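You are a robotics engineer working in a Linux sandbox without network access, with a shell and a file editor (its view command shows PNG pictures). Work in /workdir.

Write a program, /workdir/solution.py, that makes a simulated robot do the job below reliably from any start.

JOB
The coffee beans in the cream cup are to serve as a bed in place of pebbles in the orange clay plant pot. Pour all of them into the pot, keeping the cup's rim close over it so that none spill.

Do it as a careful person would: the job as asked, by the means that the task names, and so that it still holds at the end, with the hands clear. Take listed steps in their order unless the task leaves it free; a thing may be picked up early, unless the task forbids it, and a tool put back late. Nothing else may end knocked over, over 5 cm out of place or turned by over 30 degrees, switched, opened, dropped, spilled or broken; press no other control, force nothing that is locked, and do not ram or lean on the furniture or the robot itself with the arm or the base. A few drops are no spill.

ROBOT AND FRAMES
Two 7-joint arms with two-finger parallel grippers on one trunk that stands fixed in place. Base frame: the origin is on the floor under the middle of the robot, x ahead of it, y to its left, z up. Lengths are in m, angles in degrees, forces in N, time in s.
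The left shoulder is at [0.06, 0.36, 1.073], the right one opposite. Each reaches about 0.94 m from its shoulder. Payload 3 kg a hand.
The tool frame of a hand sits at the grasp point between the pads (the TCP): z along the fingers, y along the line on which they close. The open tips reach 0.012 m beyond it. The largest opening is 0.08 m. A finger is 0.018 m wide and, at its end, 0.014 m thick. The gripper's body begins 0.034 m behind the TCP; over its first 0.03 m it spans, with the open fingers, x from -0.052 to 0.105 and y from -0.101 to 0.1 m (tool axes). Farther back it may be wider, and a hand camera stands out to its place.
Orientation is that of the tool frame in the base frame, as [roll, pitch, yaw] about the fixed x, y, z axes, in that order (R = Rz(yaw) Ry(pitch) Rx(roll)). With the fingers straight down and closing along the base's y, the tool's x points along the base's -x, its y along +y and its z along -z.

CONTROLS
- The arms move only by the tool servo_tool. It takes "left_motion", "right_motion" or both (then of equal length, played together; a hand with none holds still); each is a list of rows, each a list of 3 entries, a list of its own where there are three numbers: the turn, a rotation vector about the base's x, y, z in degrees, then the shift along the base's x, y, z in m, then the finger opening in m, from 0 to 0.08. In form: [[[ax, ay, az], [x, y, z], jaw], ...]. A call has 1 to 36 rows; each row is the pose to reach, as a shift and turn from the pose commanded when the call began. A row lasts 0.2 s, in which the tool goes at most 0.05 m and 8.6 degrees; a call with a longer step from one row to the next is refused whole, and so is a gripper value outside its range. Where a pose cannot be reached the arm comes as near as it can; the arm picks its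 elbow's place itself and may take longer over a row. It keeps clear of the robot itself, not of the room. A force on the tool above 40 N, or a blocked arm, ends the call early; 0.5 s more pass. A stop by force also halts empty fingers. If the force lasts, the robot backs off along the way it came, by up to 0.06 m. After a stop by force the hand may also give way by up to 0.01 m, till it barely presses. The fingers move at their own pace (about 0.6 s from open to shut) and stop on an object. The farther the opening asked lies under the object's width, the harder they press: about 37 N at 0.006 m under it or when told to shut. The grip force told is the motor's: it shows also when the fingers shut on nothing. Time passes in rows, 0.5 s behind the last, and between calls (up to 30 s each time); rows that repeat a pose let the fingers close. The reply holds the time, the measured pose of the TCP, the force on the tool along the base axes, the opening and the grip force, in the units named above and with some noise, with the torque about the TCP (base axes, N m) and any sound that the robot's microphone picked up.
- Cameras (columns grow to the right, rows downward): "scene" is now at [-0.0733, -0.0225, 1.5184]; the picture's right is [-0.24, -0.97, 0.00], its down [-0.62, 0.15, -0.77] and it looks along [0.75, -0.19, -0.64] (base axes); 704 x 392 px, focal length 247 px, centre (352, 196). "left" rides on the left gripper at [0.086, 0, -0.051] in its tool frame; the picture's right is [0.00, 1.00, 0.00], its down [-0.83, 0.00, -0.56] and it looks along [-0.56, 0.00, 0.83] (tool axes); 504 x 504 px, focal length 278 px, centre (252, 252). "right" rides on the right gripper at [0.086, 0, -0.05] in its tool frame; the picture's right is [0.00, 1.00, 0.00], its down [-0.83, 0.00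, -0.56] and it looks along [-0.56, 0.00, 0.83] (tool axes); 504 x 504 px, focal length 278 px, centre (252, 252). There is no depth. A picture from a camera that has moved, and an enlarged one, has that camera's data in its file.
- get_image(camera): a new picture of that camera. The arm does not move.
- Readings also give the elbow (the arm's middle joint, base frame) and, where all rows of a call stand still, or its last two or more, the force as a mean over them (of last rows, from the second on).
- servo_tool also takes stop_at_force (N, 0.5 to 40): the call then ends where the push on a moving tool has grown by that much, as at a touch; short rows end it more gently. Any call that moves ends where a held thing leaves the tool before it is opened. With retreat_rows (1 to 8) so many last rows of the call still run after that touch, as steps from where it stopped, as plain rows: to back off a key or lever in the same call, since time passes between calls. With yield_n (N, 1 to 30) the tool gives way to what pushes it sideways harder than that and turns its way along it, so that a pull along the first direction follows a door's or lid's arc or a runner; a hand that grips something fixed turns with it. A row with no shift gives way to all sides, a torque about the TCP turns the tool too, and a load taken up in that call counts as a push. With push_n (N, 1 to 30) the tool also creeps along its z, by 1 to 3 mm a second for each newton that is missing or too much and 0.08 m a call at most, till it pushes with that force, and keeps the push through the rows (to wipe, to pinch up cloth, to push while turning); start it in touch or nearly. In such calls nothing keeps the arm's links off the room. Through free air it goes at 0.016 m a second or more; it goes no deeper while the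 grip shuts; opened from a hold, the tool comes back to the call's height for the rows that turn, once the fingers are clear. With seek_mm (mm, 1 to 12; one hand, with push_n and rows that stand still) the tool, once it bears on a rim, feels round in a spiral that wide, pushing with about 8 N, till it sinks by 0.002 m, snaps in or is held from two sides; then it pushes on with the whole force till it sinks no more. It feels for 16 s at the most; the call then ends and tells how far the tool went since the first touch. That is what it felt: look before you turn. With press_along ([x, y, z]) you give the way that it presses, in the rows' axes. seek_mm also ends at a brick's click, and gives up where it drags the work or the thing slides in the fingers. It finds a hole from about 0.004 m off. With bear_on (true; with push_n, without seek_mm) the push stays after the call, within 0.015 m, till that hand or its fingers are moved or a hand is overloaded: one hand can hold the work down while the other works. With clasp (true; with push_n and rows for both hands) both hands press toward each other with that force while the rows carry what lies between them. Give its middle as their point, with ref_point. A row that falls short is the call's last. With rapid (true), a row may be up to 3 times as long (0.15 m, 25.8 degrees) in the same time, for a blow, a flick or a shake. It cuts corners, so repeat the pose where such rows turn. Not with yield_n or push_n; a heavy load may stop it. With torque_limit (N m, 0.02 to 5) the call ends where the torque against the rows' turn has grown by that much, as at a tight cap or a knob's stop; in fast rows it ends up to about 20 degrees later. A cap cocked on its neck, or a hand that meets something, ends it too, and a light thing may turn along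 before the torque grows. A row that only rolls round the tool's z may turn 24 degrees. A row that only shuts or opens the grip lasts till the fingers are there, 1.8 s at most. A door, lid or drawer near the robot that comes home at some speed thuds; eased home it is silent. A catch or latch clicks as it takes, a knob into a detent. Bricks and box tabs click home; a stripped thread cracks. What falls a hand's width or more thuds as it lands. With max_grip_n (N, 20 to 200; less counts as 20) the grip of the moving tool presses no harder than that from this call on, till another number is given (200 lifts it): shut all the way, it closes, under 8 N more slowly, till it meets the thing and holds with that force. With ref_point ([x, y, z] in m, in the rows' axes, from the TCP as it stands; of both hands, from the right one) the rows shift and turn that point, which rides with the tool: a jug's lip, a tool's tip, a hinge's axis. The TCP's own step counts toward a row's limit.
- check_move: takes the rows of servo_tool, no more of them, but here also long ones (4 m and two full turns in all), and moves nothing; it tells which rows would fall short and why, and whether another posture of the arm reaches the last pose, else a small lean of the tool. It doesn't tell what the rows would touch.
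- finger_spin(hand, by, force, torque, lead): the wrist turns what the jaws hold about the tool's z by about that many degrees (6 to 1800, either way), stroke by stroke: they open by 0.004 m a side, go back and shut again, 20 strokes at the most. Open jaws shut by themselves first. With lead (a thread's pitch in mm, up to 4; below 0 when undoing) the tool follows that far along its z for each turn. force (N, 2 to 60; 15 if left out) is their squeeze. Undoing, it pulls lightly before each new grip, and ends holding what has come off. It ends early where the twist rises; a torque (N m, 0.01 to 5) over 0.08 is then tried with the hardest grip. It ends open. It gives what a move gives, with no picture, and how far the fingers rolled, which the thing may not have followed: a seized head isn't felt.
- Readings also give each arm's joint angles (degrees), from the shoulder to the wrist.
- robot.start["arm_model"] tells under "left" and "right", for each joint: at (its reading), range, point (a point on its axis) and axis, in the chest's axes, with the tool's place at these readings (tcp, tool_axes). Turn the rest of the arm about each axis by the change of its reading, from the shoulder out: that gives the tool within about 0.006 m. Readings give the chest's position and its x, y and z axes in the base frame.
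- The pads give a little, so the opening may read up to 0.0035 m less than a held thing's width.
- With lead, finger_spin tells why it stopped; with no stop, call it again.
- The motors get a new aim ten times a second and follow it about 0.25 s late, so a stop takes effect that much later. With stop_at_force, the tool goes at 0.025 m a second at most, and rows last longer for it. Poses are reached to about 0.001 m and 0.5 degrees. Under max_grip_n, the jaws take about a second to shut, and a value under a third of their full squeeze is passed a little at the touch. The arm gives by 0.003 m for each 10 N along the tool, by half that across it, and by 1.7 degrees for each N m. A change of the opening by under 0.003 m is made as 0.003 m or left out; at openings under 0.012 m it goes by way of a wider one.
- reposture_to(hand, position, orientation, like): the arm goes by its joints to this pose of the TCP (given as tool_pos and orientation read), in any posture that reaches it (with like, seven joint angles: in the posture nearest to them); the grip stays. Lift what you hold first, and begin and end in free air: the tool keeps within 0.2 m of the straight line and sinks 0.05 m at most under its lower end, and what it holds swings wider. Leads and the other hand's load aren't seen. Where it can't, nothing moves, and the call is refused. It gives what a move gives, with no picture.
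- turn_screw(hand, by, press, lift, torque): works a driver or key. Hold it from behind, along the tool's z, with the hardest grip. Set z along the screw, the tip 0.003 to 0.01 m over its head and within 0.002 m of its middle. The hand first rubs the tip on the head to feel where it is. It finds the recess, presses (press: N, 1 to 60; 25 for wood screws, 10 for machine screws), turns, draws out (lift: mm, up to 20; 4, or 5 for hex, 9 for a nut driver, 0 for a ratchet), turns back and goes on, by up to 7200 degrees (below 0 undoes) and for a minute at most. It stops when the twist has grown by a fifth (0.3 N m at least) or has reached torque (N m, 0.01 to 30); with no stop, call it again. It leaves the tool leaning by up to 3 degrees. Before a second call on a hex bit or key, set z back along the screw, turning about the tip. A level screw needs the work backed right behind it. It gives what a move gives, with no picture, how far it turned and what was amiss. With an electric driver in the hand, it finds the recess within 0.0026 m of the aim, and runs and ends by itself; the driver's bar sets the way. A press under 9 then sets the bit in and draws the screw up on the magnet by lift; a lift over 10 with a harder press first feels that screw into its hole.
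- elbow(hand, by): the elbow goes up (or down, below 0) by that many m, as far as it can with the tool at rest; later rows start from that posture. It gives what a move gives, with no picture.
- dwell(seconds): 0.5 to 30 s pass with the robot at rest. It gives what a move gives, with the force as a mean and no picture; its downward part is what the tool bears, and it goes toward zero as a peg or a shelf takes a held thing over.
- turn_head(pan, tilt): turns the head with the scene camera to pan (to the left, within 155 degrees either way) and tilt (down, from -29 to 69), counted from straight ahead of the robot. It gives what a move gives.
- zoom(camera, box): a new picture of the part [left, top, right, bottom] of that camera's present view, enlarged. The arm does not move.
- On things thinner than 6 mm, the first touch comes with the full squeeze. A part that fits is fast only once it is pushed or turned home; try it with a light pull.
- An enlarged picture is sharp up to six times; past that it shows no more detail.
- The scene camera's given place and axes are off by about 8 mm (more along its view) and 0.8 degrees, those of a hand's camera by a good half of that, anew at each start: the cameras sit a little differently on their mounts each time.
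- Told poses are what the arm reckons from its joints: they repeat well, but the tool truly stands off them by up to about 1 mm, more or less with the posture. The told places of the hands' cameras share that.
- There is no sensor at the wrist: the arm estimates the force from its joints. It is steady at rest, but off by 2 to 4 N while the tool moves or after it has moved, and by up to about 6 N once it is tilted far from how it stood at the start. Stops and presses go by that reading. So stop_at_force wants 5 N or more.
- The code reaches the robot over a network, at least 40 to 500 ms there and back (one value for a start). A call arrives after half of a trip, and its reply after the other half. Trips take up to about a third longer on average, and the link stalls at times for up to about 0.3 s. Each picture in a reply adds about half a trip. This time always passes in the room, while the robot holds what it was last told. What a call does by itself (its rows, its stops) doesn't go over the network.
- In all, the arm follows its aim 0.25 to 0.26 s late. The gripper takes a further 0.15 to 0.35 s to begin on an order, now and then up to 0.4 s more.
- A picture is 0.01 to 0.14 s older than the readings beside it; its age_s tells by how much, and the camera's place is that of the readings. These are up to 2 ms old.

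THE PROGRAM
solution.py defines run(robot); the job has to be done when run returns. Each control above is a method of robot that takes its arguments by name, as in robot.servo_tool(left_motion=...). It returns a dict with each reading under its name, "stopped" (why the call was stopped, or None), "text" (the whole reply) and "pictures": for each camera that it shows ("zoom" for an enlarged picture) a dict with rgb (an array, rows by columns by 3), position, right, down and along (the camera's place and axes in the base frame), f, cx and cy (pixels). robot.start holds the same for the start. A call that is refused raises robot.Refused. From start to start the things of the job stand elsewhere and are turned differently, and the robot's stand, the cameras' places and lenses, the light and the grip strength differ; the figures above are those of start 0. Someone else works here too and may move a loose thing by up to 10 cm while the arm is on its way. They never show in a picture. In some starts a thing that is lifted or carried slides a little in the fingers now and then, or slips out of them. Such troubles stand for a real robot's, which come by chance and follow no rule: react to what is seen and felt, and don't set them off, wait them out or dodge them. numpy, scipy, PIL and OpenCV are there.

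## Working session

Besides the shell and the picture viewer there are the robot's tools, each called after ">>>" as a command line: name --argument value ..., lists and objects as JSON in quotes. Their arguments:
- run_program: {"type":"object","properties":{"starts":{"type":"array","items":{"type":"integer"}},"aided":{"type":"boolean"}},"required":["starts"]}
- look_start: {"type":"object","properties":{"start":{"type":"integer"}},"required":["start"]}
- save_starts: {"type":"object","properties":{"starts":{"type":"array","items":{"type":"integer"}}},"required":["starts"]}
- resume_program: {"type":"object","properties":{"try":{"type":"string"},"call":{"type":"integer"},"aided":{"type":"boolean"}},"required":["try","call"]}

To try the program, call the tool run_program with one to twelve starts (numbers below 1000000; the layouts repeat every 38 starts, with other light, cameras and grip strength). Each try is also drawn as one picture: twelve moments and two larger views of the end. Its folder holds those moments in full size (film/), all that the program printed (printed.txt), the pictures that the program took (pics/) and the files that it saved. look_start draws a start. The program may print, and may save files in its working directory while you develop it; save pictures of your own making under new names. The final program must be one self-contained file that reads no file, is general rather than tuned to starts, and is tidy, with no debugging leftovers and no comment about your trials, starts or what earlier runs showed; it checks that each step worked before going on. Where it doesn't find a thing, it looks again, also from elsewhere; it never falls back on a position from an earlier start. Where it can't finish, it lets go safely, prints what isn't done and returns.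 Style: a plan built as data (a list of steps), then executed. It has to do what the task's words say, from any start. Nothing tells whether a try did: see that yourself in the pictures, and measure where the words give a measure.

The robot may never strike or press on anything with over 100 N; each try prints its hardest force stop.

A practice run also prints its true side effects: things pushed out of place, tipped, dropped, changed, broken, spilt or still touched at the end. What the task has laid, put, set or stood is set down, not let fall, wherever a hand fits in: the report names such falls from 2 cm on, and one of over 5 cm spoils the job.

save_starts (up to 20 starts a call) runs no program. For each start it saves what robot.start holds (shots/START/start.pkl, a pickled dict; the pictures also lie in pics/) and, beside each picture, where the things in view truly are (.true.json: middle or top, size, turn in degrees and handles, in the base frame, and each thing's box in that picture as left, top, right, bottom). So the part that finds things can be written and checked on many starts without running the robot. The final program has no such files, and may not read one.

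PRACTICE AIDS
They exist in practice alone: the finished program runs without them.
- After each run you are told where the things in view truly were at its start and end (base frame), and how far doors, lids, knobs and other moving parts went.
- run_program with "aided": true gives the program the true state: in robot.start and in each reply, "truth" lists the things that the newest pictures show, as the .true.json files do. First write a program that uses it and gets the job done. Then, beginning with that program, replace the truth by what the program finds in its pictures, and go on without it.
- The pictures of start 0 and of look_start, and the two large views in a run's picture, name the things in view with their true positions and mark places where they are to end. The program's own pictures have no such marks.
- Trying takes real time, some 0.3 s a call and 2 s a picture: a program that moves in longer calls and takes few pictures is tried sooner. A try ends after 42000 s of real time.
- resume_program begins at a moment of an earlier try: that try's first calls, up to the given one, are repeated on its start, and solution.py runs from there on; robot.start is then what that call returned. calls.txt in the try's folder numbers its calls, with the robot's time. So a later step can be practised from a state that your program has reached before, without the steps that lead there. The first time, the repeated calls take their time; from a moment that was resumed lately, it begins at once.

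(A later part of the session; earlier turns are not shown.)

```bash
cd /workdir && cat src/c_plan.py
```

```text
# ---------------------------------------------------------------- the room

CELL = 0.005


@dataclass
class Room:
    """What the arm has to keep clear of."""
    middle: np.ndarray            # of the chest's top
    axes: np.ndarray              # columns: along the wall, toward the wall, up
    clutter: np.ndarray = None    # distances from the other things on the top, on a grid
    parked: tuple = None          # balls of the idle arm

    GRID_LOW = np.array([-0.42, -0.31, 0.0])
    GRID_SHAPE = (168, 124, 46)

    @classmethod
    def at(cls, top):
        """The room round a top at (x, y, turn)."""
        return cls(np.r_[top[:2], TOP_HEIGHT], spin(2, top[2]))

    def local(self, points):
        return (points - self.middle) @ self.axes

    def grid(self):
        """Middles of the grid's cells in the base frame."""
        cells = np.stack(np.indices(self.GRID_SHAPE), -1)
        return (self.GRID_LOW + (cells + 0.5) * CELL) @ self.axes.T + self.middle

    def set_clutter(self, filled):
        outside = ndimage.distance_transform_edt(~filled) if filled.any() else np.full(filled.shape, 99.0)
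        self.clutter = CELL * (outside - ndimage.distance_transform_edt(filled) - 0.5)

    def distance(self, points):
        """Distance from the fixtures and from the other things on the top."""
        local = self.local(points)
        gap = np.minimum.reduce([box_distance(local, *box) for box in FIXTURES])
        if self.clutter is None:
            return gap
        cells = np.clip(((local - self.GRID_LOW) / CELL).astype(int), 0, np.array(self.GRID_SHAPE) - 1)
        return np.minimum(gap, self.clutter[cells[..., 0], cells[..., 1], cells[..., 2]])

    def clearance(self, points, radii, solids=()):
        """Least gap of balls from the room and from upright cylinders (rim, radius)."""
        half = np.array([TOP_LENGTH / 2 + 0.05, TOP_DEPTH / 2 + 0.035])
        gap = np.minimum(self.distance(points), box_distance(self.local(points), [*-half, -1.0], [*half, 0.008]))
        for rim, radius in solids:
            gap = np.minimum(gap, cylinder_distance(points, rim, radius))
        return (gap - radii).min(-1)

    def robot_clearance(self, points, radii):
        """Least gap of balls from the robot's head mast and idle arm."""
        gap = box_distance(points, [-0.25, -0.10, 0.0], [0.0, 0.10, 1.65])
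        if self.parked is not None:
            middles, sizes = self.parked
            square = (points ** 2).sum(-1)[..., None] - 2 * points @ middles.T + (middles ** 2).sum(-1)
            gap = np.minimum(gap, (np.sqrt(np.maximum(square, 0)) - sizes).min(-1))
        return (gap - radii).min(-1)


# ---------------------------------------------------------------- motion planning

PEEK_TILT = 40.0      # the hand's camera sees the pot, with the whole cup still above it
BRINK_TILT = 70.0     # the beans are about to run
FULL_TILT = 130.0
TILTS = np.arange(10, FULL_TILT + 1, 10)
STAND_OFF = 0.085     # the hand waits this far back from its grip
RIM_GAP = 0.008       # between the tilted cup and the pot's rim
CUP_POINTS = np.concatenate([circle(CUP_R, 10, -depth) for depth in (0, CUP_H / 2, CUP_H)])

# A way of doing the job is a row of these numbers, each within its range (degrees, m).
CHOICES = {
    "heading": (-75, 75),        # of the grip, from the line between shoulder and cup
    "slant": (12, 50),           # of the fingers below the level
    "lip": (-85, 85),            # where on the rim the beans leave, from the side far from the hand
    "carry_turn": (-100, 100),   # about the vertical, on the way to the pot
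    "early_turn": (-100, 100),   # about the vertical, in the first half of the tilt
    "late_turn": (-110, 110),    # and in the second half
    "aim_along": (-0.01, 0.01),  # of the lip at the end, from the pot's middle: along the wall
    "aim_out": (-0.008, 0.019),  # and away from it
    "draw_out": (0.0, 0.08),     # away from the wall while the cup is lifted
    "keep_out": (0.0, 0.06),     # away from the wall until it is well tilted
    "extra_gap": (0.0, 0.018),   # more height of the lip
    "extra_lift": (0.0, 0.06),   # more height while carrying
}
LOWEST, HIGHEST = np.array(list(CHOICES.values()), float).T


@dataclass
class Choice:
    row: np.ndarray
    posture: np.ndarray    # joint angles at its beginning
    cost: float
    margin: float          # under 0 where it is too tight


@dataclass
class Approach:
    """How a hand gets at the cup."""
    hand: str
    room: Room
    choice: Choice
    heading: float
    entry: tuple           # the pose over the cup by which the hand comes and goes
    posture: np.ndarray    # joint angles there
    cost: float


def named(rows):
    return dict(zip(CHOICES, np.moveaxis(rows, -1, 0)))


def grip_in_cup(slant):
    """Tool place and axes in the cup's frame (origin in the middle of its rim), with the palm just clear."""
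    angle = np.radians(slant)
    depth = np.interp(slant, [12, 30, 50], [0.018, 0.014, 0.011])
    short = np.maximum(CUP_R - (0.0335 - depth * np.sin(angle)) / np.cos(angle), 0.0)
    return np.stack([-short, 0 * short, -depth], -1), side_grip(0 * slant, slant)


def pouring_pose(way, heading, room, pot, tilt):
    """Place and axes of the cup, tilted with its lip close over the pot; heading is that of the standing cup."""
    half = 65.0
    toward = (heading + way["carry_turn"] + way["lip"] + way["early_turn"] * min(tilt / half, 1)
              + way["late_turn"] * max(tilt / half - 1, 0))
    turn = spin(2, toward) @ spin(1, tilt) @ spin(2, -way["lip"])
    ahead = spin(2, toward)[..., 0]
    before = np.interp(tilt, [0, 50, 90, 120], [0.024, 0.022, 0.014, 0.008])
    leeway = np.interp(tilt, [105, FULL_TILT], [0.65, 1])      # less while the stream is wide
    aim = leeway * np.stack([way["aim_along"], -way["aim_out"]], -1) @ room.axes[:, :2].T - before * ahead
    aside = -np.multiply.outer(way["keep_out"] * np.interp(tilt, [20, 55], [1, 0]), room.axes[:, 1])
    overlap = POT_R + (aim * ahead).sum(-1) + np.maximum((aside * ahead).sum(-1), 0)
    overlap = overlap + np.interp(tilt, [PEEK_TILT, BRINK_TILT - 5], [0.045, 0])
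    cosine, sine = np.cos(np.radians(tilt)), np.sin(np.radians(tilt))
    rise = max(cosine, 0) * np.minimum(CUP_H, overlap / max(sine, 1e-6))
    height = RIM_GAP + way["extra_gap"] + rise + way["extra_lift"] * max(1 - tilt / 40, 0)
    lip = pot + aim + aside + height[..., None] * UP
    return lip - apply(turn, CUP_R * spin(2, way["lip"])[..., 0]), turn


def lift_poses(way, heading, room, cup, pot):
    """Poses of the upright cup from where it stands up to the carrying height."""
    over, _ = pouring_pose(way, heading, room, pot, 0.0)
    out = -np.multiply.outer(way["draw_out"], room.axes[:, 1])
    rise = (over[..., 2:] - cup[2]) * UP
    shares = (0, 0.15), (0.5, 0.25), (1, 0.4), (1, 0.7), (1, 1)
    return [(cup + a * out + b * rise, spin(2, heading)) for a, b in shares]


def carry_poses(way, heading, room, raised, pot):
    """Poses of the upright cup from its raised place across to the pot."""
    over, _ = pouring_pose(way, heading, room, pot, 0.0)
    return [(raised + share * (over - raised), spin(2, heading + share * way["carry_turn"]))
            for share in np.linspace(0, 1, 9)[1:]]


def tool_pose(cup, hold):
    """The tool's pose for a pose of the cup; hold is the tool's pose in the cup's frame."""
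    return cup[0] + apply(cup[1], hold[0]), cup[1] @ hold[1]


def cup_pose(tool, hold):
    turn = tool[1] @ hold[1].T
    return tool[0] - turn @ hold[0], turn


def backed_off(tool, distance):
    return tool[0] - distance * tool[1][..., 2], tool[1]


def rehearse(arm, room, pot, q, poses, hold, bare=0):
    """Run through poses of the cup (the first few with an empty hand); margins are 1 when ample, 0 when used up."""
    count = len(q)
    gap, own, spare, bend = (np.full(count, 999.0) for _ in range(4))
    miss, jump, travel = (np.zeros(count) for _ in range(3))
    radii = np.r_[arm.radii, HAND_BALLS[:, 3]]
    for k, pose in enumerate(poses):
        place, turn = tool_pose(pose, hold)
        after, off, links = arm.follow(q, place, turn, 3)
        step = np.degrees(np.abs(after - q).max(-1))
        q, miss, jump, travel = after, np.maximum(miss, off), np.maximum(jump, step), travel + step
        balls = np.concatenate([links, HAND_BALLS[:, :3] @ inverse(turn) + place[:, None]], 1)
        gap = np.minimum(gap, room.clearance(balls, radii, [(pot, POT_R)]))
        own = np.minimum(own, room.robot_clearance(balls[:, ::3], radii[::3]))
        if k >= bare:
            shell = CUP_POINTS @ inverse(pose[1]) + pose[0][:, None]
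            to_pot = cylinder_distance(shell, pot, POT_R) + 0.012
            gap = np.minimum(gap, np.minimum(room.distance(shell), to_pot).min(-1))
        spare, bend = np.minimum(spare, arm.spare(q)), np.minimum(bend, np.degrees(q[:, 3]))
    margins = np.stack([(gap - 0.004) / 0.018, (own - 0.03) / 0.05, (spare - 2) / 14, (bend - 33) / 14,
                        (42 - jump) / 20, np.maximum(1 - miss / 0.002, -2 - 10 * miss)], -1)
    return margins, travel


def cost_of(way, margins, travel):
    """Low for a way with ample margins and little detour that pours into the pot's middle, clear of the fingers."""
    lack = np.maximum(1 - margins, 0)
    return (np.minimum(lack ** 2, 2 * lack) @ [3, 1, 1, 1, 1, 1] + 3 * (margins.min(-1) < 0) + travel / 1000
            + (np.maximum(np.abs(way["lip"]) - 40, 0) / 30) ** 2
            + ((way["slant"] - 35) / 35) ** 2 + (way["late_turn"] / 250) ** 2 + (way["carry_turn"] / 300) ** 2
            + (way["aim_along"] ** 2 + way["aim_out"] ** 2) / 0.018 ** 2 + way["extra_gap"] / 0.03
            + (way["extra_lift"] + way["draw_out"] + way["keep_out"]) / 0.3)


def evolve(judge, rows, q, rng, keep=30, brood=12):
    """Improve random ways by selection; judge(rows, q) gives costs, margins and the postures that it used."""
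    spread = np.r_[0.14 * (HIGHEST - LOWEST), np.full(7, 0.5)]
    cost, margins, q = judge(rows, q)
    for k in range(20):
        if k >= 7 and cost.min() < 0.7:
            break
        best = np.argsort(cost)[:keep]
        rows, q, cost, margins = rows[best], q[best], cost[best], margins[best]
        parents = np.hstack([rows, q])
        young = np.repeat(parents, brood, 0)
        first, second = rng.choice(parents, (2, len(young)))
        young += rng.uniform(-0.6, 1, (len(young), 1)).clip(0) * (first - second)
        scale = 0.92 ** k * rng.uniform(0.2, 1.2, (len(young), 1)) * (rng.random(young.shape) < 0.4)
        young += scale * spread * rng.normal(size=young.shape)
        young_rows = np.clip(young[:, :-7], LOWEST, HIGHEST)
        young_cost, young_margins, young_q = judge(young_rows, young[:, -7:])
        rows, q = np.concatenate([rows, young_rows]), np.concatenate([q, young_q])
        cost, margins = np.r_[cost, young_cost], np.concatenate([margins, young_margins])
    best = np.argmin(cost)
    return Choice(rows[best], q[best], cost[best], margins[best].min())


def random_ways(rng, count):
    rows = rng.uniform(LOWEST, HIGHEST, (count, len(CHOICES)))
    rows[:, -6:] *= rng.uniform(0, 1, (count, 1))
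    return rows


def plan_grip(arm, room, cup, pot, rng):
    """Choose a grip and a posture from which the whole pour can be made."""
    line = bearing(cup - arm.shoulder)

    def lay_out(rows):
        way = named(rows)
        heading, hold = line + way["heading"], grip_in_cup(way["slant"])
        upright = spin(2, heading)
        back = -STAND_OFF * (upright @ hold[1])[..., 2]
        poses = [(cup + share * back, upright) for share in (1, 0.5, 0)] + lift_poses(way, heading, room, cup, pot)
        poses += carry_poses(way, heading, room, poses[-1][0], pot)
        return way, hold, poses + [pouring_pose(way, heading, room, pot, tilt) for tilt in TILTS]

    def judge(rows, q):
        way, hold, poses = lay_out(rows)
        q = arm.follow(np.clip(q, arm.low, arm.high), *tool_pose(poses[0], hold), 12)[0]
        margins, travel = rehearse(arm, room, pot, q, poses, hold, bare=2)
        return cost_of(way, margins, travel), margins, q

    rows = random_ways(rng, 20000)
    _, hold, poses = lay_out(rows)
    strain = np.zeros(len(rows))
    for pose in [poses[2]] + poses[-14::3] + poses[-1:]:
        place, turn = tool_pose(pose, hold)
        balls = HAND_BALLS[::2, :3] @ inverse(turn) + place[:, None]
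        strain += np.maximum(0.01 - room.clearance(balls, HAND_BALLS[::2, 3], [(pot, POT_R)]), 0)
        strain += np.maximum(np.linalg.norm(place - 0.21 * turn[..., 2] - arm.shoulder, axis=-1) - 0.74, 0)
    rows = rows[np.argsort(strain)[:2000]]
    q = rng.uniform(np.radians([-60, -60, -90, 50, -160, -20, -200]), np.radians([100, 80, 90, 150, 160, 90, 110]),
                    (len(rows), 7))
    return evolve(judge, rows, q, rng)


def plan_pour(arm, room, pot, q, cup, hold, row, rng):
    """Choose how to carry and tilt the cup as it now hangs in the hand, starting from a row chosen before."""
    heading = bearing(cup[1][:, 0])

    def judge(rows, _):
        way, postures = named(rows), np.tile(q, (len(rows), 1))
        poses = carry_poses(way, heading, room, cup[0], pot)
        poses += [pouring_pose(way, heading, room, pot, tilt) for tilt in TILTS]
        margins, travel = rehearse(arm, room, pot, postures, poses, hold)
        return cost_of(way, margins, travel), margins, postures

    return evolve(judge, np.vstack([row, random_ways(rng, 800)]), None, rng)


def plan_spot(arm, room, pot, q, lift, hold, home):
    """How far to shift the poses of a lift so that, run backward, they set the cup on a clear spot near its home."""
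    wish = (home - lift[0][0]) * [1, 1, 0]
    shifts = np.concatenate([[wish, 0 * wish]] + [wish + circle(radius, 12) for radius in (0.012, 0.024, 0.036)])
    poses = [(lift[-1][0] + share * shifts, lift[-1][1]) for share in (0.25, 0.5, 0.75)]
    poses += [(place + shifts, turn) for place, turn in lift[::-1]]
    poses = [(place, np.tile(turn, (len(shifts), 1, 1))) for place, turn in poses]
    margin = rehearse(arm, room, pot, np.tile(q, (len(shifts), 1)), poses, hold)[0].min(-1)
    margin = np.minimum(margin, (np.linalg.norm((poses[-1][0] - pot)[:, :2], axis=-1) - CUP_R - POT_R) / 0.02)
    beyond = (np.abs(room.local(poses[-1][0])[:, :2]) + CUP_R + 0.012 - [TOP_LENGTH / 2, TOP_DEPTH / 2]).max(-1)
    margin[beyond > max(beyond[1], 0)] = -9
    return shifts[np.argmax(np.minimum(margin, 0) - 2 * np.linalg.norm(shifts - wish, axis=-1))]


def joint_way_gap(arm, room, solids, start, ends):
    """The least gap from the room and the robot on ways by the joints from one posture to each of several."""
    gaps = []
    for share in np.linspace(0.1, 1, 19):
        balls, radii = arm.all_balls(start + share * (ends - start))
        gaps += [room.clearance(balls, radii, solids), room.robot_clearance(balls, radii)]
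    return np.min(gaps, 0)


def plan_entry(arm, room, solids, rest, posture, waiting):
    """A place over the waiting pose, reached in free air from the posture of rest: place, posture and least gap."""
    up, out = (part.ravel() for part in np.meshgrid([0.08, 0.14, 0.20, 0.28], [0.0, 0.04, 0.09, 0.15, 0.22]))
    places = waiting[0] + np.outer(up, UP) - np.outer(out, room.axes[:, 1])
    q, gap = np.tile(posture, (len(places), 1)), np.full(len(places), 0.06)
    for share in np.linspace(0, 1, 7)[1:]:
        q, miss, _ = arm.follow(q, waiting[0] + share * (places - waiting[0]), waiting[1], 4)
        gap = np.minimum(gap, room.clearance(*arm.all_balls(q), solids) + 0.06 * (1 - share))
        gap = np.where((miss < 0.002) & (arm.spare(q) > 3), gap, -1)
    gap = np.minimum(gap, joint_way_gap(arm, room, solids, rest, q))
    best = np.argmax(gap - 0.05 * np.hypot(up - 0.14, out - 0.04))
    return places[best], q[best], gap[best]


def plan_approach(arm, room, rest, cup, pot, rng):
    """A grip for the whole pour with a clear way to it from the posture of rest, or None."""
    choice = plan_grip(arm, room, cup, pot, rng)
    way = named(choice.row)
    heading = bearing(cup - arm.shoulder) + way["heading"]
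    waiting = backed_off(tool_pose((cup, spin(2, heading)), grip_in_cup(way["slant"])), STAND_OFF)
    place, posture, gap = plan_entry(arm, room, [(cup, CUP_R), (pot, POT_R)], rest, choice.posture, waiting)
    if choice.margin < -0.1 or gap < 0.015:
        return None
    return Approach(arm.hand, room, choice, heading, (place, waiting[1]), posture,
                    choice.cost + 20 * max(0.05 - gap, 0))


def plan_view(arm, room, q, tool, swing):
    """A pose near the shoulder, swung outward by about so many degrees, from which the hand's camera sees the top.
    None if no straight way to one is clear."""
    swings, reaches = (part.ravel() for part in np.meshgrid(np.arange(-60, 11, 10), [0.28, 0.34, 0.40]))
    places = arm.shoulder + reaches[:, None] * spin(2, arm.side * swings)[..., 0] + 0.36 * UP
    lines = room.middle - places
    slants = np.degrees(np.arctan2(0.05 - lines[:, 2], 0.08 + np.linalg.norm(lines[:, :2], axis=-1))) + 31
    turns = spin(2, bearing(lines)) @ spin(1, slants.clip(70, 90) - 90) @ np.diag([-1.0, 1.0, -1.0])
    least = min(0.05, room.clearance(*arm.all_balls(q[None]))[0] - 0.005)
    q, clear = np.tile(q, (len(places), 1)), np.ones(len(places), bool)
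    for share in np.linspace(0, 1, 11)[1:]:
        q, miss, _ = arm.follow(q, *between(tool, (places, turns), share), 3)
        clear &= (room.clearance(*arm.all_balls(q)) > least) & (miss < 0.003) & (arm.spare(q) > 3)
    best = np.argmin(np.abs(swings - swing) + 200 * reaches + 1000 * ~clear)
    return (places[best], turns[best]) if clear[best] else None
```

```bash
cd /workdir && cat src/e_run.py; cat dbg.py
```

```text
# ---------------------------------------------------------------- the robot

class Rig:
    """The robot's controls, with its newest readings."""

    def __init__(self, robot):
        self.robot, self.reading = robot, robot.start
        self.arms = {hand: Arm(robot.start, hand) for hand in HANDS}
        self.jaws = dict.fromkeys(HANDS, OPEN)
        self.offsets = {hand: camera_offset([Picture(robot.start["pictures"][hand])]) for hand in HANDS}

    def pose(self, hand):
        turn = Rotation.from_euler("xyz", self.reading[f"{hand}_orientation"], degrees=True)
        return np.array(self.reading[f"{hand}_tool_pos"]), turn.as_matrix()

    def posture(self, hand):
        return np.radians(self.reading[f"{hand}_joint angles"])

    def opening(self, hand):
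        return self.reading[f"{hand}_opening"]

    def look(self, hand):
        return Picture(self.robot.get_image(camera=hand)["pictures"][hand], self.offsets[hand])

    def calibrate(self, hand):
        """Measure the camera's place again, with the open fingers before a second background; gives that picture."""
        data = self.robot.get_image(camera=hand)["pictures"][hand]
        self.offsets[hand] = camera_offset([Picture(self.robot.start["pictures"][hand]), Picture(data)])
        return Picture(data, self.offsets[hand])

    def look_with_head(self, pan, tilt, span=None):
        """A picture of the head's camera, enlarged to so many focal lengths round its middle if a span is given."""
        self.reading = self.robot.turn_head(pan=float(pan), tilt=float(tilt))
        if span is None:
            return Picture(self.robot.get_image(camera="scene")["pictures"]["scene"])
        lens = self.robot.start["pictures"]["scene"]
        middle = np.array([lens["cx"], lens["cy"]])
        half = np.minimum(lens["f"] * np.array(span), middle)
        box = np.r_[middle - half, middle + half].astype(int).tolist()
        return Picture(self.robot.zoom(camera="scene", box=box)["pictures"]["zoom"])

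    def move(self, hand, poses, pace=0.03, degrees=7.0, **options):
        """Take the tool through poses, by at most so many m and degrees a row."""
        path = [self.pose(hand)]
        for pose in poses:
            start = path[-1]
            count = max(1, int(np.ceil(max(np.divide(apart(start, pose), (pace, degrees))))))
            path += [between(start, pose, k / count) for k in range(1, count + 1)]
        for first in range(1, len(path), 36):
            place, turn = self.pose(hand)
            rows = [[turn_vector(turn, pose[1]).tolist(), (pose[0] - place).tolist(), self.jaws[hand]]
                    for pose in path[first:first + 36]]
            self.reading = self.robot.servo_tool(**{f"{hand}_motion": rows}, **options)
            if self.reading["stopped"] and "stop_at_force" in options:
                return
            if self.reading["stopped"]:
                raise Trouble(self.reading["stopped"])
        distance, angle = apart(self.pose(hand), path[-1])
        if distance > 0.008 or angle > 4:
            raise Trouble(f"the {hand} hand fell short of its aim")

    def wait(self, seconds):
        self.reading = self.robot.dwell(seconds=seconds)

    def set_jaws(self, hand, opening):
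        self.jaws[hand] = opening
        self.reading = self.robot.servo_tool(**{f"{hand}_motion": [[[0, 0, 0], [0, 0, 0], opening]] * 5})

    def reposture(self, hand, posture):
        """Go to a posture by the joints, in hops that keep near the straight way between the joint angles."""
        start = self.posture(hand)
        count = int(np.degrees(np.abs(posture - start).max()) // 70) + 1
        for q in np.linspace(start, posture, count + 1)[1:]:
            place, turn = (part[0] for part in self.arms[hand].forward(q[None])[:2])
            orientation = Rotation.from_matrix(turn).as_euler("xyz", degrees=True)
            self.reading = self.robot.reposture_to(hand=hand, position=place.tolist(),
                                                   orientation=orientation.tolist(), like=np.degrees(q).tolist())
            if self.reading["stopped"]:
                raise Trouble(self.reading["stopped"])


# ---------------------------------------------------------------- the job

SEEN = 0.30           # the least score of a vessel that is searched for
HOME_RANGE = 0.045    # how far from its first place the cup may end


class Job:
    """What is known of the things and of the hand's work on them, and the steps of the plan."""

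    def __init__(self, robot):
        self.rig = Rig(robot)
        self.rng = np.random.default_rng(0)
        self.room = None
        self.cup = self.pot = None     # the middles of their rims as they stand
        self.home = None               # where the cup was first picked up
        self.hand = self.rest = None   # the hand that is out at work, and the posture that it left
        self.approach = None
        self.choice = self.heading = None
        self.grip = self.hold = None   # the tool in the cup's frame: as meant, and as last seen
        self.trail = []                # the poses that the held cup has gone through
        self.raised = self.level = 0   # how many of them lead to the end of the lift, and of the level carry
        self.poured = False

    @property
    def arm(self):
        return self.rig.arms[self.hand]

    @property
    def way(self):
        return named(self.choice.row)

    @property
    def holding(self):
        return self.hold is not None and self.rig.opening(self.hand) > 1.7 * CUP_R

    @property
    def done(self):
        """Whether the beans are poured, the cup was last seen standing in its place and the hands are away."""
        return (self.poured and self.hand is None and self.cup is not None
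                and np.linalg.norm(self.cup - self.home) < HOME_RANGE)

    # -- looking

    def look(self, hand):
        return learn_mat(self.rig.look(hand), self.room)

    def look_round(self):
        """Pictures of the top from both hands and from the head, whose camera is lined up on the top's edge."""
        line = self.room.middle - self.rig.robot.start["pictures"]["scene"]["position"]
        tilt = np.degrees(np.arctan2(-line[2], np.hypot(*line[:2])))
        head = learn_mat(self.rig.look_with_head(bearing(line), tilt, span=(0.62, 0.48)), self.room)
        top = np.r_[self.room.middle[:2], bearing(self.room.axes[:, 0])]
        head.position[:2] += np.clip(top - refine_top([head], top, turn=0)[0], -0.03, 0.03)[:2]
        return [head] + [self.look(hand) for hand in HANDS]

    def take_view(self, hand, swing):
        view = plan_view(self.rig.arms[hand], self.room, self.rig.posture(hand), self.rig.pose(hand), swing)
        if view is not None:
            self.rig.move(hand, [view])

    def sight_cup(self):
        self.cup = sight(self.look(self.hand), CUP, np.r_[self.cup[:2], TOP_HEIGHT + CUP_H])
        if self.cup is None:
            raise Trouble("the cup is not where it was")

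    def held_pose(self):
        return cup_pose(self.rig.pose(self.hand), self.hold)

    def measure_hold(self, level=True):
        """Look how the cup sits in the fingers; gives the picture, and whether the cup could be made out in it.
        How it has swung shows only while the beans lie level."""
        if not self.holding:
            raise Trouble("the cup is not in the fingers")
        picture, tool = self.rig.look(self.hand), self.rig.pose(self.hand)
        expected = self.held_pose()
        (rim, turn), share = fit_held(picture, tool, expected, 30 if level else 0)
        if share < 0.45:
            return picture, False
        if apart(expected, (rim, turn))[1] < 8:
            turn = expected[1]
        self.hold = (tool[0] - rim) @ turn, turn.T @ tool[1]
        return picture, True

    def check_hold(self, level=True):
        picture, seen = self.measure_hold(level)
        distance, angle = apart(self.grip, self.hold)
        if not seen or distance > 0.008 or angle > 10:
            raise Trouble("the cup has slid in the fingers")
        return picture

    # -- moving the cup

    def carry_through(self, poses, **speed):
        self.trail += poses
        self.rig.move(self.hand, [tool_pose(pose, self.hold) for pose in poses], **speed)

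    def retrace(self, keep):
        """Go back along the trail, from wherever the hand is on it, till so many poses are left."""
        nearest = np.argmin([np.dot(apart(self.held_pose(), pose), (1, 0.002)) for pose in self.trail])
        self.trail = self.trail[:nearest + 1]
        self.rig.move(self.hand, [tool_pose(pose, self.hold) for pose in self.trail[keep - 1:][::-1]])
        self.trail = self.trail[:keep]

    def tilt(self, start, end, step):
        tilts = np.arange(start + step, end + step / 2, step)
        poses = [pouring_pose(self.way, self.heading, self.room, self.pot, tilt) for tilt in tilts]
        self.carry_through(poses, pace=0.015, degrees=5)

    # -- the steps

    def find_chest(self):
        start = self.rig.robot.start["pictures"]
        pictures = [Picture(start["scene"])] + [Picture(start[hand], self.rig.offsets[hand]) for hand in HANDS]
        for pan in (0, -45, 45, None):
            top, score = find_top(pictures)
            if score > 0.15:
                break
            if pan is None:
                raise Trouble("the tool chest is not to be seen")
            pictures = [self.rig.look_with_head(pan, 40)] + pictures[-2:]
        self.room = Room.at(top)
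        for hand in HANDS:
            self.take_view(hand, 0)
        pictures = pictures[1:] + [self.rig.calibrate(hand) for hand in HANDS]
        self.room = Room.at(refine_top([learn_mat(picture, self.room) for picture in pictures], top)[0])

    def survey(self):
        pictures = self.look_round()
        for hand in (*HANDS, None):
            (self.cup, cup_score), (self.pot, pot_score) = (search(pictures, self.room, thing) for thing in (CUP, POT))
            if min(cup_score, pot_score) > SEEN:
                break
            if hand is None:
                raise Trouble(f"no upright {(CUP if cup_score < pot_score else POT).name} is to be seen")
            self.take_view(hand, -50)
            pictures.append(self.look(hand))
            self.take_view(hand, 0)
        self.room.set_clutter(find_clutter(pictures, self.room, [(CUP, self.cup), (POT, self.pot)]))

    def choose_grip(self):
        options = []
        for hand in 2 * sorted(HANDS, key=lambda hand: self.room.local(self.rig.arms[hand].shoulder)[1]):
            idle = HANDS[hand == "left"]
            balls, radii = self.rig.arms[idle].all_balls(self.rig.posture(idle)[None])
            room = replace(self.room, parked=(balls[0], radii))
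            option = plan_approach(self.rig.arms[hand], room, self.rig.posture(hand), self.cup, self.pot, self.rng)
            if option is not None:
                options.append(option)
                if option.cost < 1:
                    break
        if not options:
            raise Trouble("no clear way to pour was found")
        self.approach = best = min(options, key=lambda option: option.cost)
        self.hand, self.room, self.choice, self.heading = best.hand, best.room, best.choice, best.heading
        self.grip, self.rest = grip_in_cup(self.way["slant"]), self.rig.posture(best.hand)

    def reach(self):
        def gripping():
            return tool_pose((self.cup, spin(2, self.heading)), self.grip)

        self.rig.reposture(self.hand, self.approach.posture)
        self.rig.move(self.hand, [self.approach.entry])
        self.sight_cup()
        self.rig.move(self.hand, [backed_off(gripping(), STAND_OFF)])
        pot, score = search(self.look_round(), self.room, POT)
        if score > SEEN and np.linalg.norm(pot - self.pot) > 0.025:
            raise Trouble("the pot is not where it was")
        self.sight_cup()
        self.rig.move(self.hand, [backed_off(gripping(), 0.04)], pace=0.015)
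        self.sight_cup()
        self.rig.move(self.hand, [gripping()], pace=0.006)

    def take_cup(self):
        if self.home is None:
            self.home = self.cup
        self.trail, self.raised = [(self.cup, spin(2, self.heading))], 1
        self.cup, self.hold = None, self.grip
        self.rig.set_jaws(self.hand, 0.0)
        self.check_hold()
        self.trail = [(self.held_pose()[0], spin(2, self.heading))]

    def lift(self):
        poses = lift_poses(self.way, self.heading, self.room, self.trail[0][0], self.pot)
        self.raised = 1 + len(poses)
        self.carry_through(poses[:1], pace=0.008)
        self.check_hold()
        self.carry_through(poses[1:], pace=0.015)
        self.check_hold()

    def carry(self):
        for _ in range(3):
            cup = self.trail[-1]
            self.choice = plan_pour(self.arm, self.room, self.pot, self.rig.posture(self.hand), cup, self.hold,
                                    self.choice.row, self.rng)
            if self.choice.margin < -0.15:
                raise Trouble("no clear way leads to the pot with this grip")
            self.heading = bearing(cup[1][:, 0])
            self.carry_through(carry_poses(self.way, self.heading, self.room, cup[0], self.pot), pace=0.02, degrees=5)
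            self.check_hold()
            self.level = len(self.trail)
            self.tilt(0, PEEK_TILT, 4)
            pot = sight(self.check_hold(level=False), POT, self.pot)
            if pot is not None:
                self.pot = pot
                return
            pot, score = search(self.look_round(), self.room, POT)
            self.retrace(self.level)
            if score < SEEN:
                break
            self.pot = pot
        raise Trouble("the pot is not where it was")

    def pour(self):
        """Beans that cling to the wall drop to the bottom when the cup is righted, and leave with the next pour."""
        peek = len(self.trail)
        for shakes, verdict in ((0, any), (2, any), (4, all)):
            if len(self.trail) < peek:
                self.tilt(0, PEEK_TILT, 4)
            self.tilt(PEEK_TILT, BRINK_TILT, 3)
            pot, share = fit_standing(self.check_hold(level=False), POT, self.pot)
            if share < 0.42 or np.linalg.norm(pot - self.pot) > 0.01:
                raise Trouble("the pot is not under the cup")
            self.tilt(BRINK_TILT, FULL_TILT, 2)
            full, eased = (tool_pose(self.trail[k], self.hold) for k in (-1, -4))
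            self.rig.move(self.hand, [eased, full] * shakes + [full] * 5, pace=0.04, degrees=8)
            signs = []
            for keep in (peek, self.level):
                self.retrace(keep)
                picture, seen = self.measure_hold(level=keep == self.level)
                signs.append(not seen or beans_in(picture, self.held_pose()))
            if not verdict(signs):
                self.poured = True
                return
        raise Trouble("beans stay in the cup")

    def set_down(self):
        self.retrace(self.raised)
        seen = self.measure_hold()[1]
        shift = np.zeros(3)
        if len(self.trail) == self.raised > 1:
            posture = self.rig.posture(self.hand)
            shift = plan_spot(self.arm, self.room, self.pot, posture, self.trail, self.hold, self.home)
        self.trail = [(place + shift, turn) for place, turn in self.trail]
        self.approach.entry = self.approach.entry[0] + shift, self.approach.entry[1]
        feel = {} if seen else {"stop_at_force": 7}
        self.rig.move(self.hand, [tool_pose(pose, self.hold) for pose in self.trail[:0:-1]], pace=0.02, **feel)
        self.trail = self.trail[:2]
        self.measure_hold()
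        self.rig.move(self.hand, [tool_pose(self.trail[0], self.hold)], pace=0.004, stop_at_force=7)
        if self.held_pose()[0][2] > TOP_HEIGHT + CUP_H + 0.012:
            raise Trouble("the cup has not come down to the top")
        self.cup, self.hold = self.trail[0][0], None
        self.rig.set_jaws(self.hand, OPEN)
        self.rig.move(self.hand, [backed_off(self.rig.pose(self.hand), STAND_OFF)], pace=0.012)
        self.sight_cup()

    def withdraw(self):
        if self.hold is not None:
            self.retrace(self.raised)
            self.hold = None
        self.rig.set_jaws(self.hand, OPEN)
        self.rig.move(self.hand, [self.approach.entry], pace=0.02)
        self.rig.reposture(self.hand, self.rest)
        self.hand = None

    def back_out(self):
        """Set the cup down if it is held, and take the hand away."""
        for _ in range(3):
            try:
                self.rig.wait(1)
                if self.hand and self.holding:
                    self.set_down()
                if self.hand:
                    self.withdraw()
                return True
            except (Trouble, self.rig.robot.Refused) as trouble:
                print(f"While backing out: {trouble}.")
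        return False


@dataclass
class Step:
    name: str
    act: Callable
    tries: int                            # how often it may fail before the job is given up
    needed: Callable = lambda job: True


PLAN = [
    Step("find the tool chest", Job.find_chest, 2, lambda job: job.room is None),
    Step("find the cup and the pot", Job.survey, 2),
    Step("choose a grip", Job.choose_grip, 3),
    Step("reach for the cup", Job.reach, 5),
    Step("grip the cup", Job.take_cup, 4),
    Step("lift the cup", Job.lift, 12),
    Step("bring its rim over the pot", Job.carry, 6, lambda job: not job.poured),
    Step("pour out the beans", Job.pour, 4, lambda job: not job.poured),
    Step("set the cup back", Job.set_down, 4),
    Step("take the hand away", Job.withdraw, 2),
]


def run(robot):
    """Work through the plan; after a step that failed, back out and begin again with a fresh look."""
    job, failures = Job(robot), Counter()
    going = True
    while going and not job.done:
        try:
            for step in PLAN:
                if step.needed(job) and not job.done:
                    step.act(job)
            going = False
        except (Trouble, robot.Refused) as trouble:
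            print(f"Could not {step.name}: {trouble}.")
            failures[step.name] += 1
            going = job.back_out() and failures[step.name] < step.tries
    if job.done:
        print("Done: the beans are in the pot and the cup stands empty.")
    else:
        print("Not done:", "the cup is not back in its place." if job.poured else "the beans are not all in the pot.")


_LOG=[]
def _note(*a): _LOG.append(' '.join(map(str,a)))
np.set_printoptions(precision=4,suppress=True,linewidth=200)
def _wrap(name,show):
    f=globals()[name]
    def g(*a,**k):
        r=f(*a,**k);_note('   ',name,show(r,a));return r
    globals()[name]=g
_wrap('search',lambda r,a:(a[2].name,r[0],round(float(r[1]),2)))
_fs=fit_standing
def fit_standing(*a):
    r=_fs(*a);_FS.append(r)
    import sys
    if sys._getframe(1).f_code.co_name=='pour':_note('    brink',r[0],round(float(r[1]),2))
    return r
_FS=[]
_wrap('sight',lambda r,a:(a[1].name,r,round(float(max(x[1] for x in _FS[-19:])),2)))
_wrap('fit_held',lambda r,a:(((r[0][0]-a[1][0])@a[1][1]*1e3).round(1),round(float(apart(r[0],a[2])[1])),round(float(r[1]),2)))
_wrap('beans_in',lambda r,a:r)
_wrap('plan_grip',lambda r,a:(a[0].hand,r.row.round(3).tolist(),round(float(r.cost),2),round(float(r.margin),2)))
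_wrap('plan_pour',lambda r,a:(r.row.round(3).tolist(),round(float(r.cost),2),round(float(r.margin),2)))
_wrap('plan_spot',lambda r,a:r)
_mv=Rig.move
def _move(self,hand,poses,**k):
    try:_mv(self,hand,poses,**k)
    finally:
        r=self.reading
        if poses:_note('   mv',r['time_s'],hand[0],((self.pose(hand)[0]-poses[-1][0])*1e3).round(1),r[hand+'_contact_force'],r[hand+'_opening'],r[hand+'_gripper_force'],(r['stopped'] or '')[:90],[l for l in r['text'].split('\n') if 'sound' in l] or '')
Rig.move=_move
def _step(n,f):
    def g(job):
        _note(n);f(job)
    return n,g
for _x in PLAN:_x.act=_step(_x.name,_x.act)[1]
_run=run
def run(robot):
    try:_run(robot)
    finally:open('notes.txt','w').write('\n'.join(_LOG)+'\n')
```

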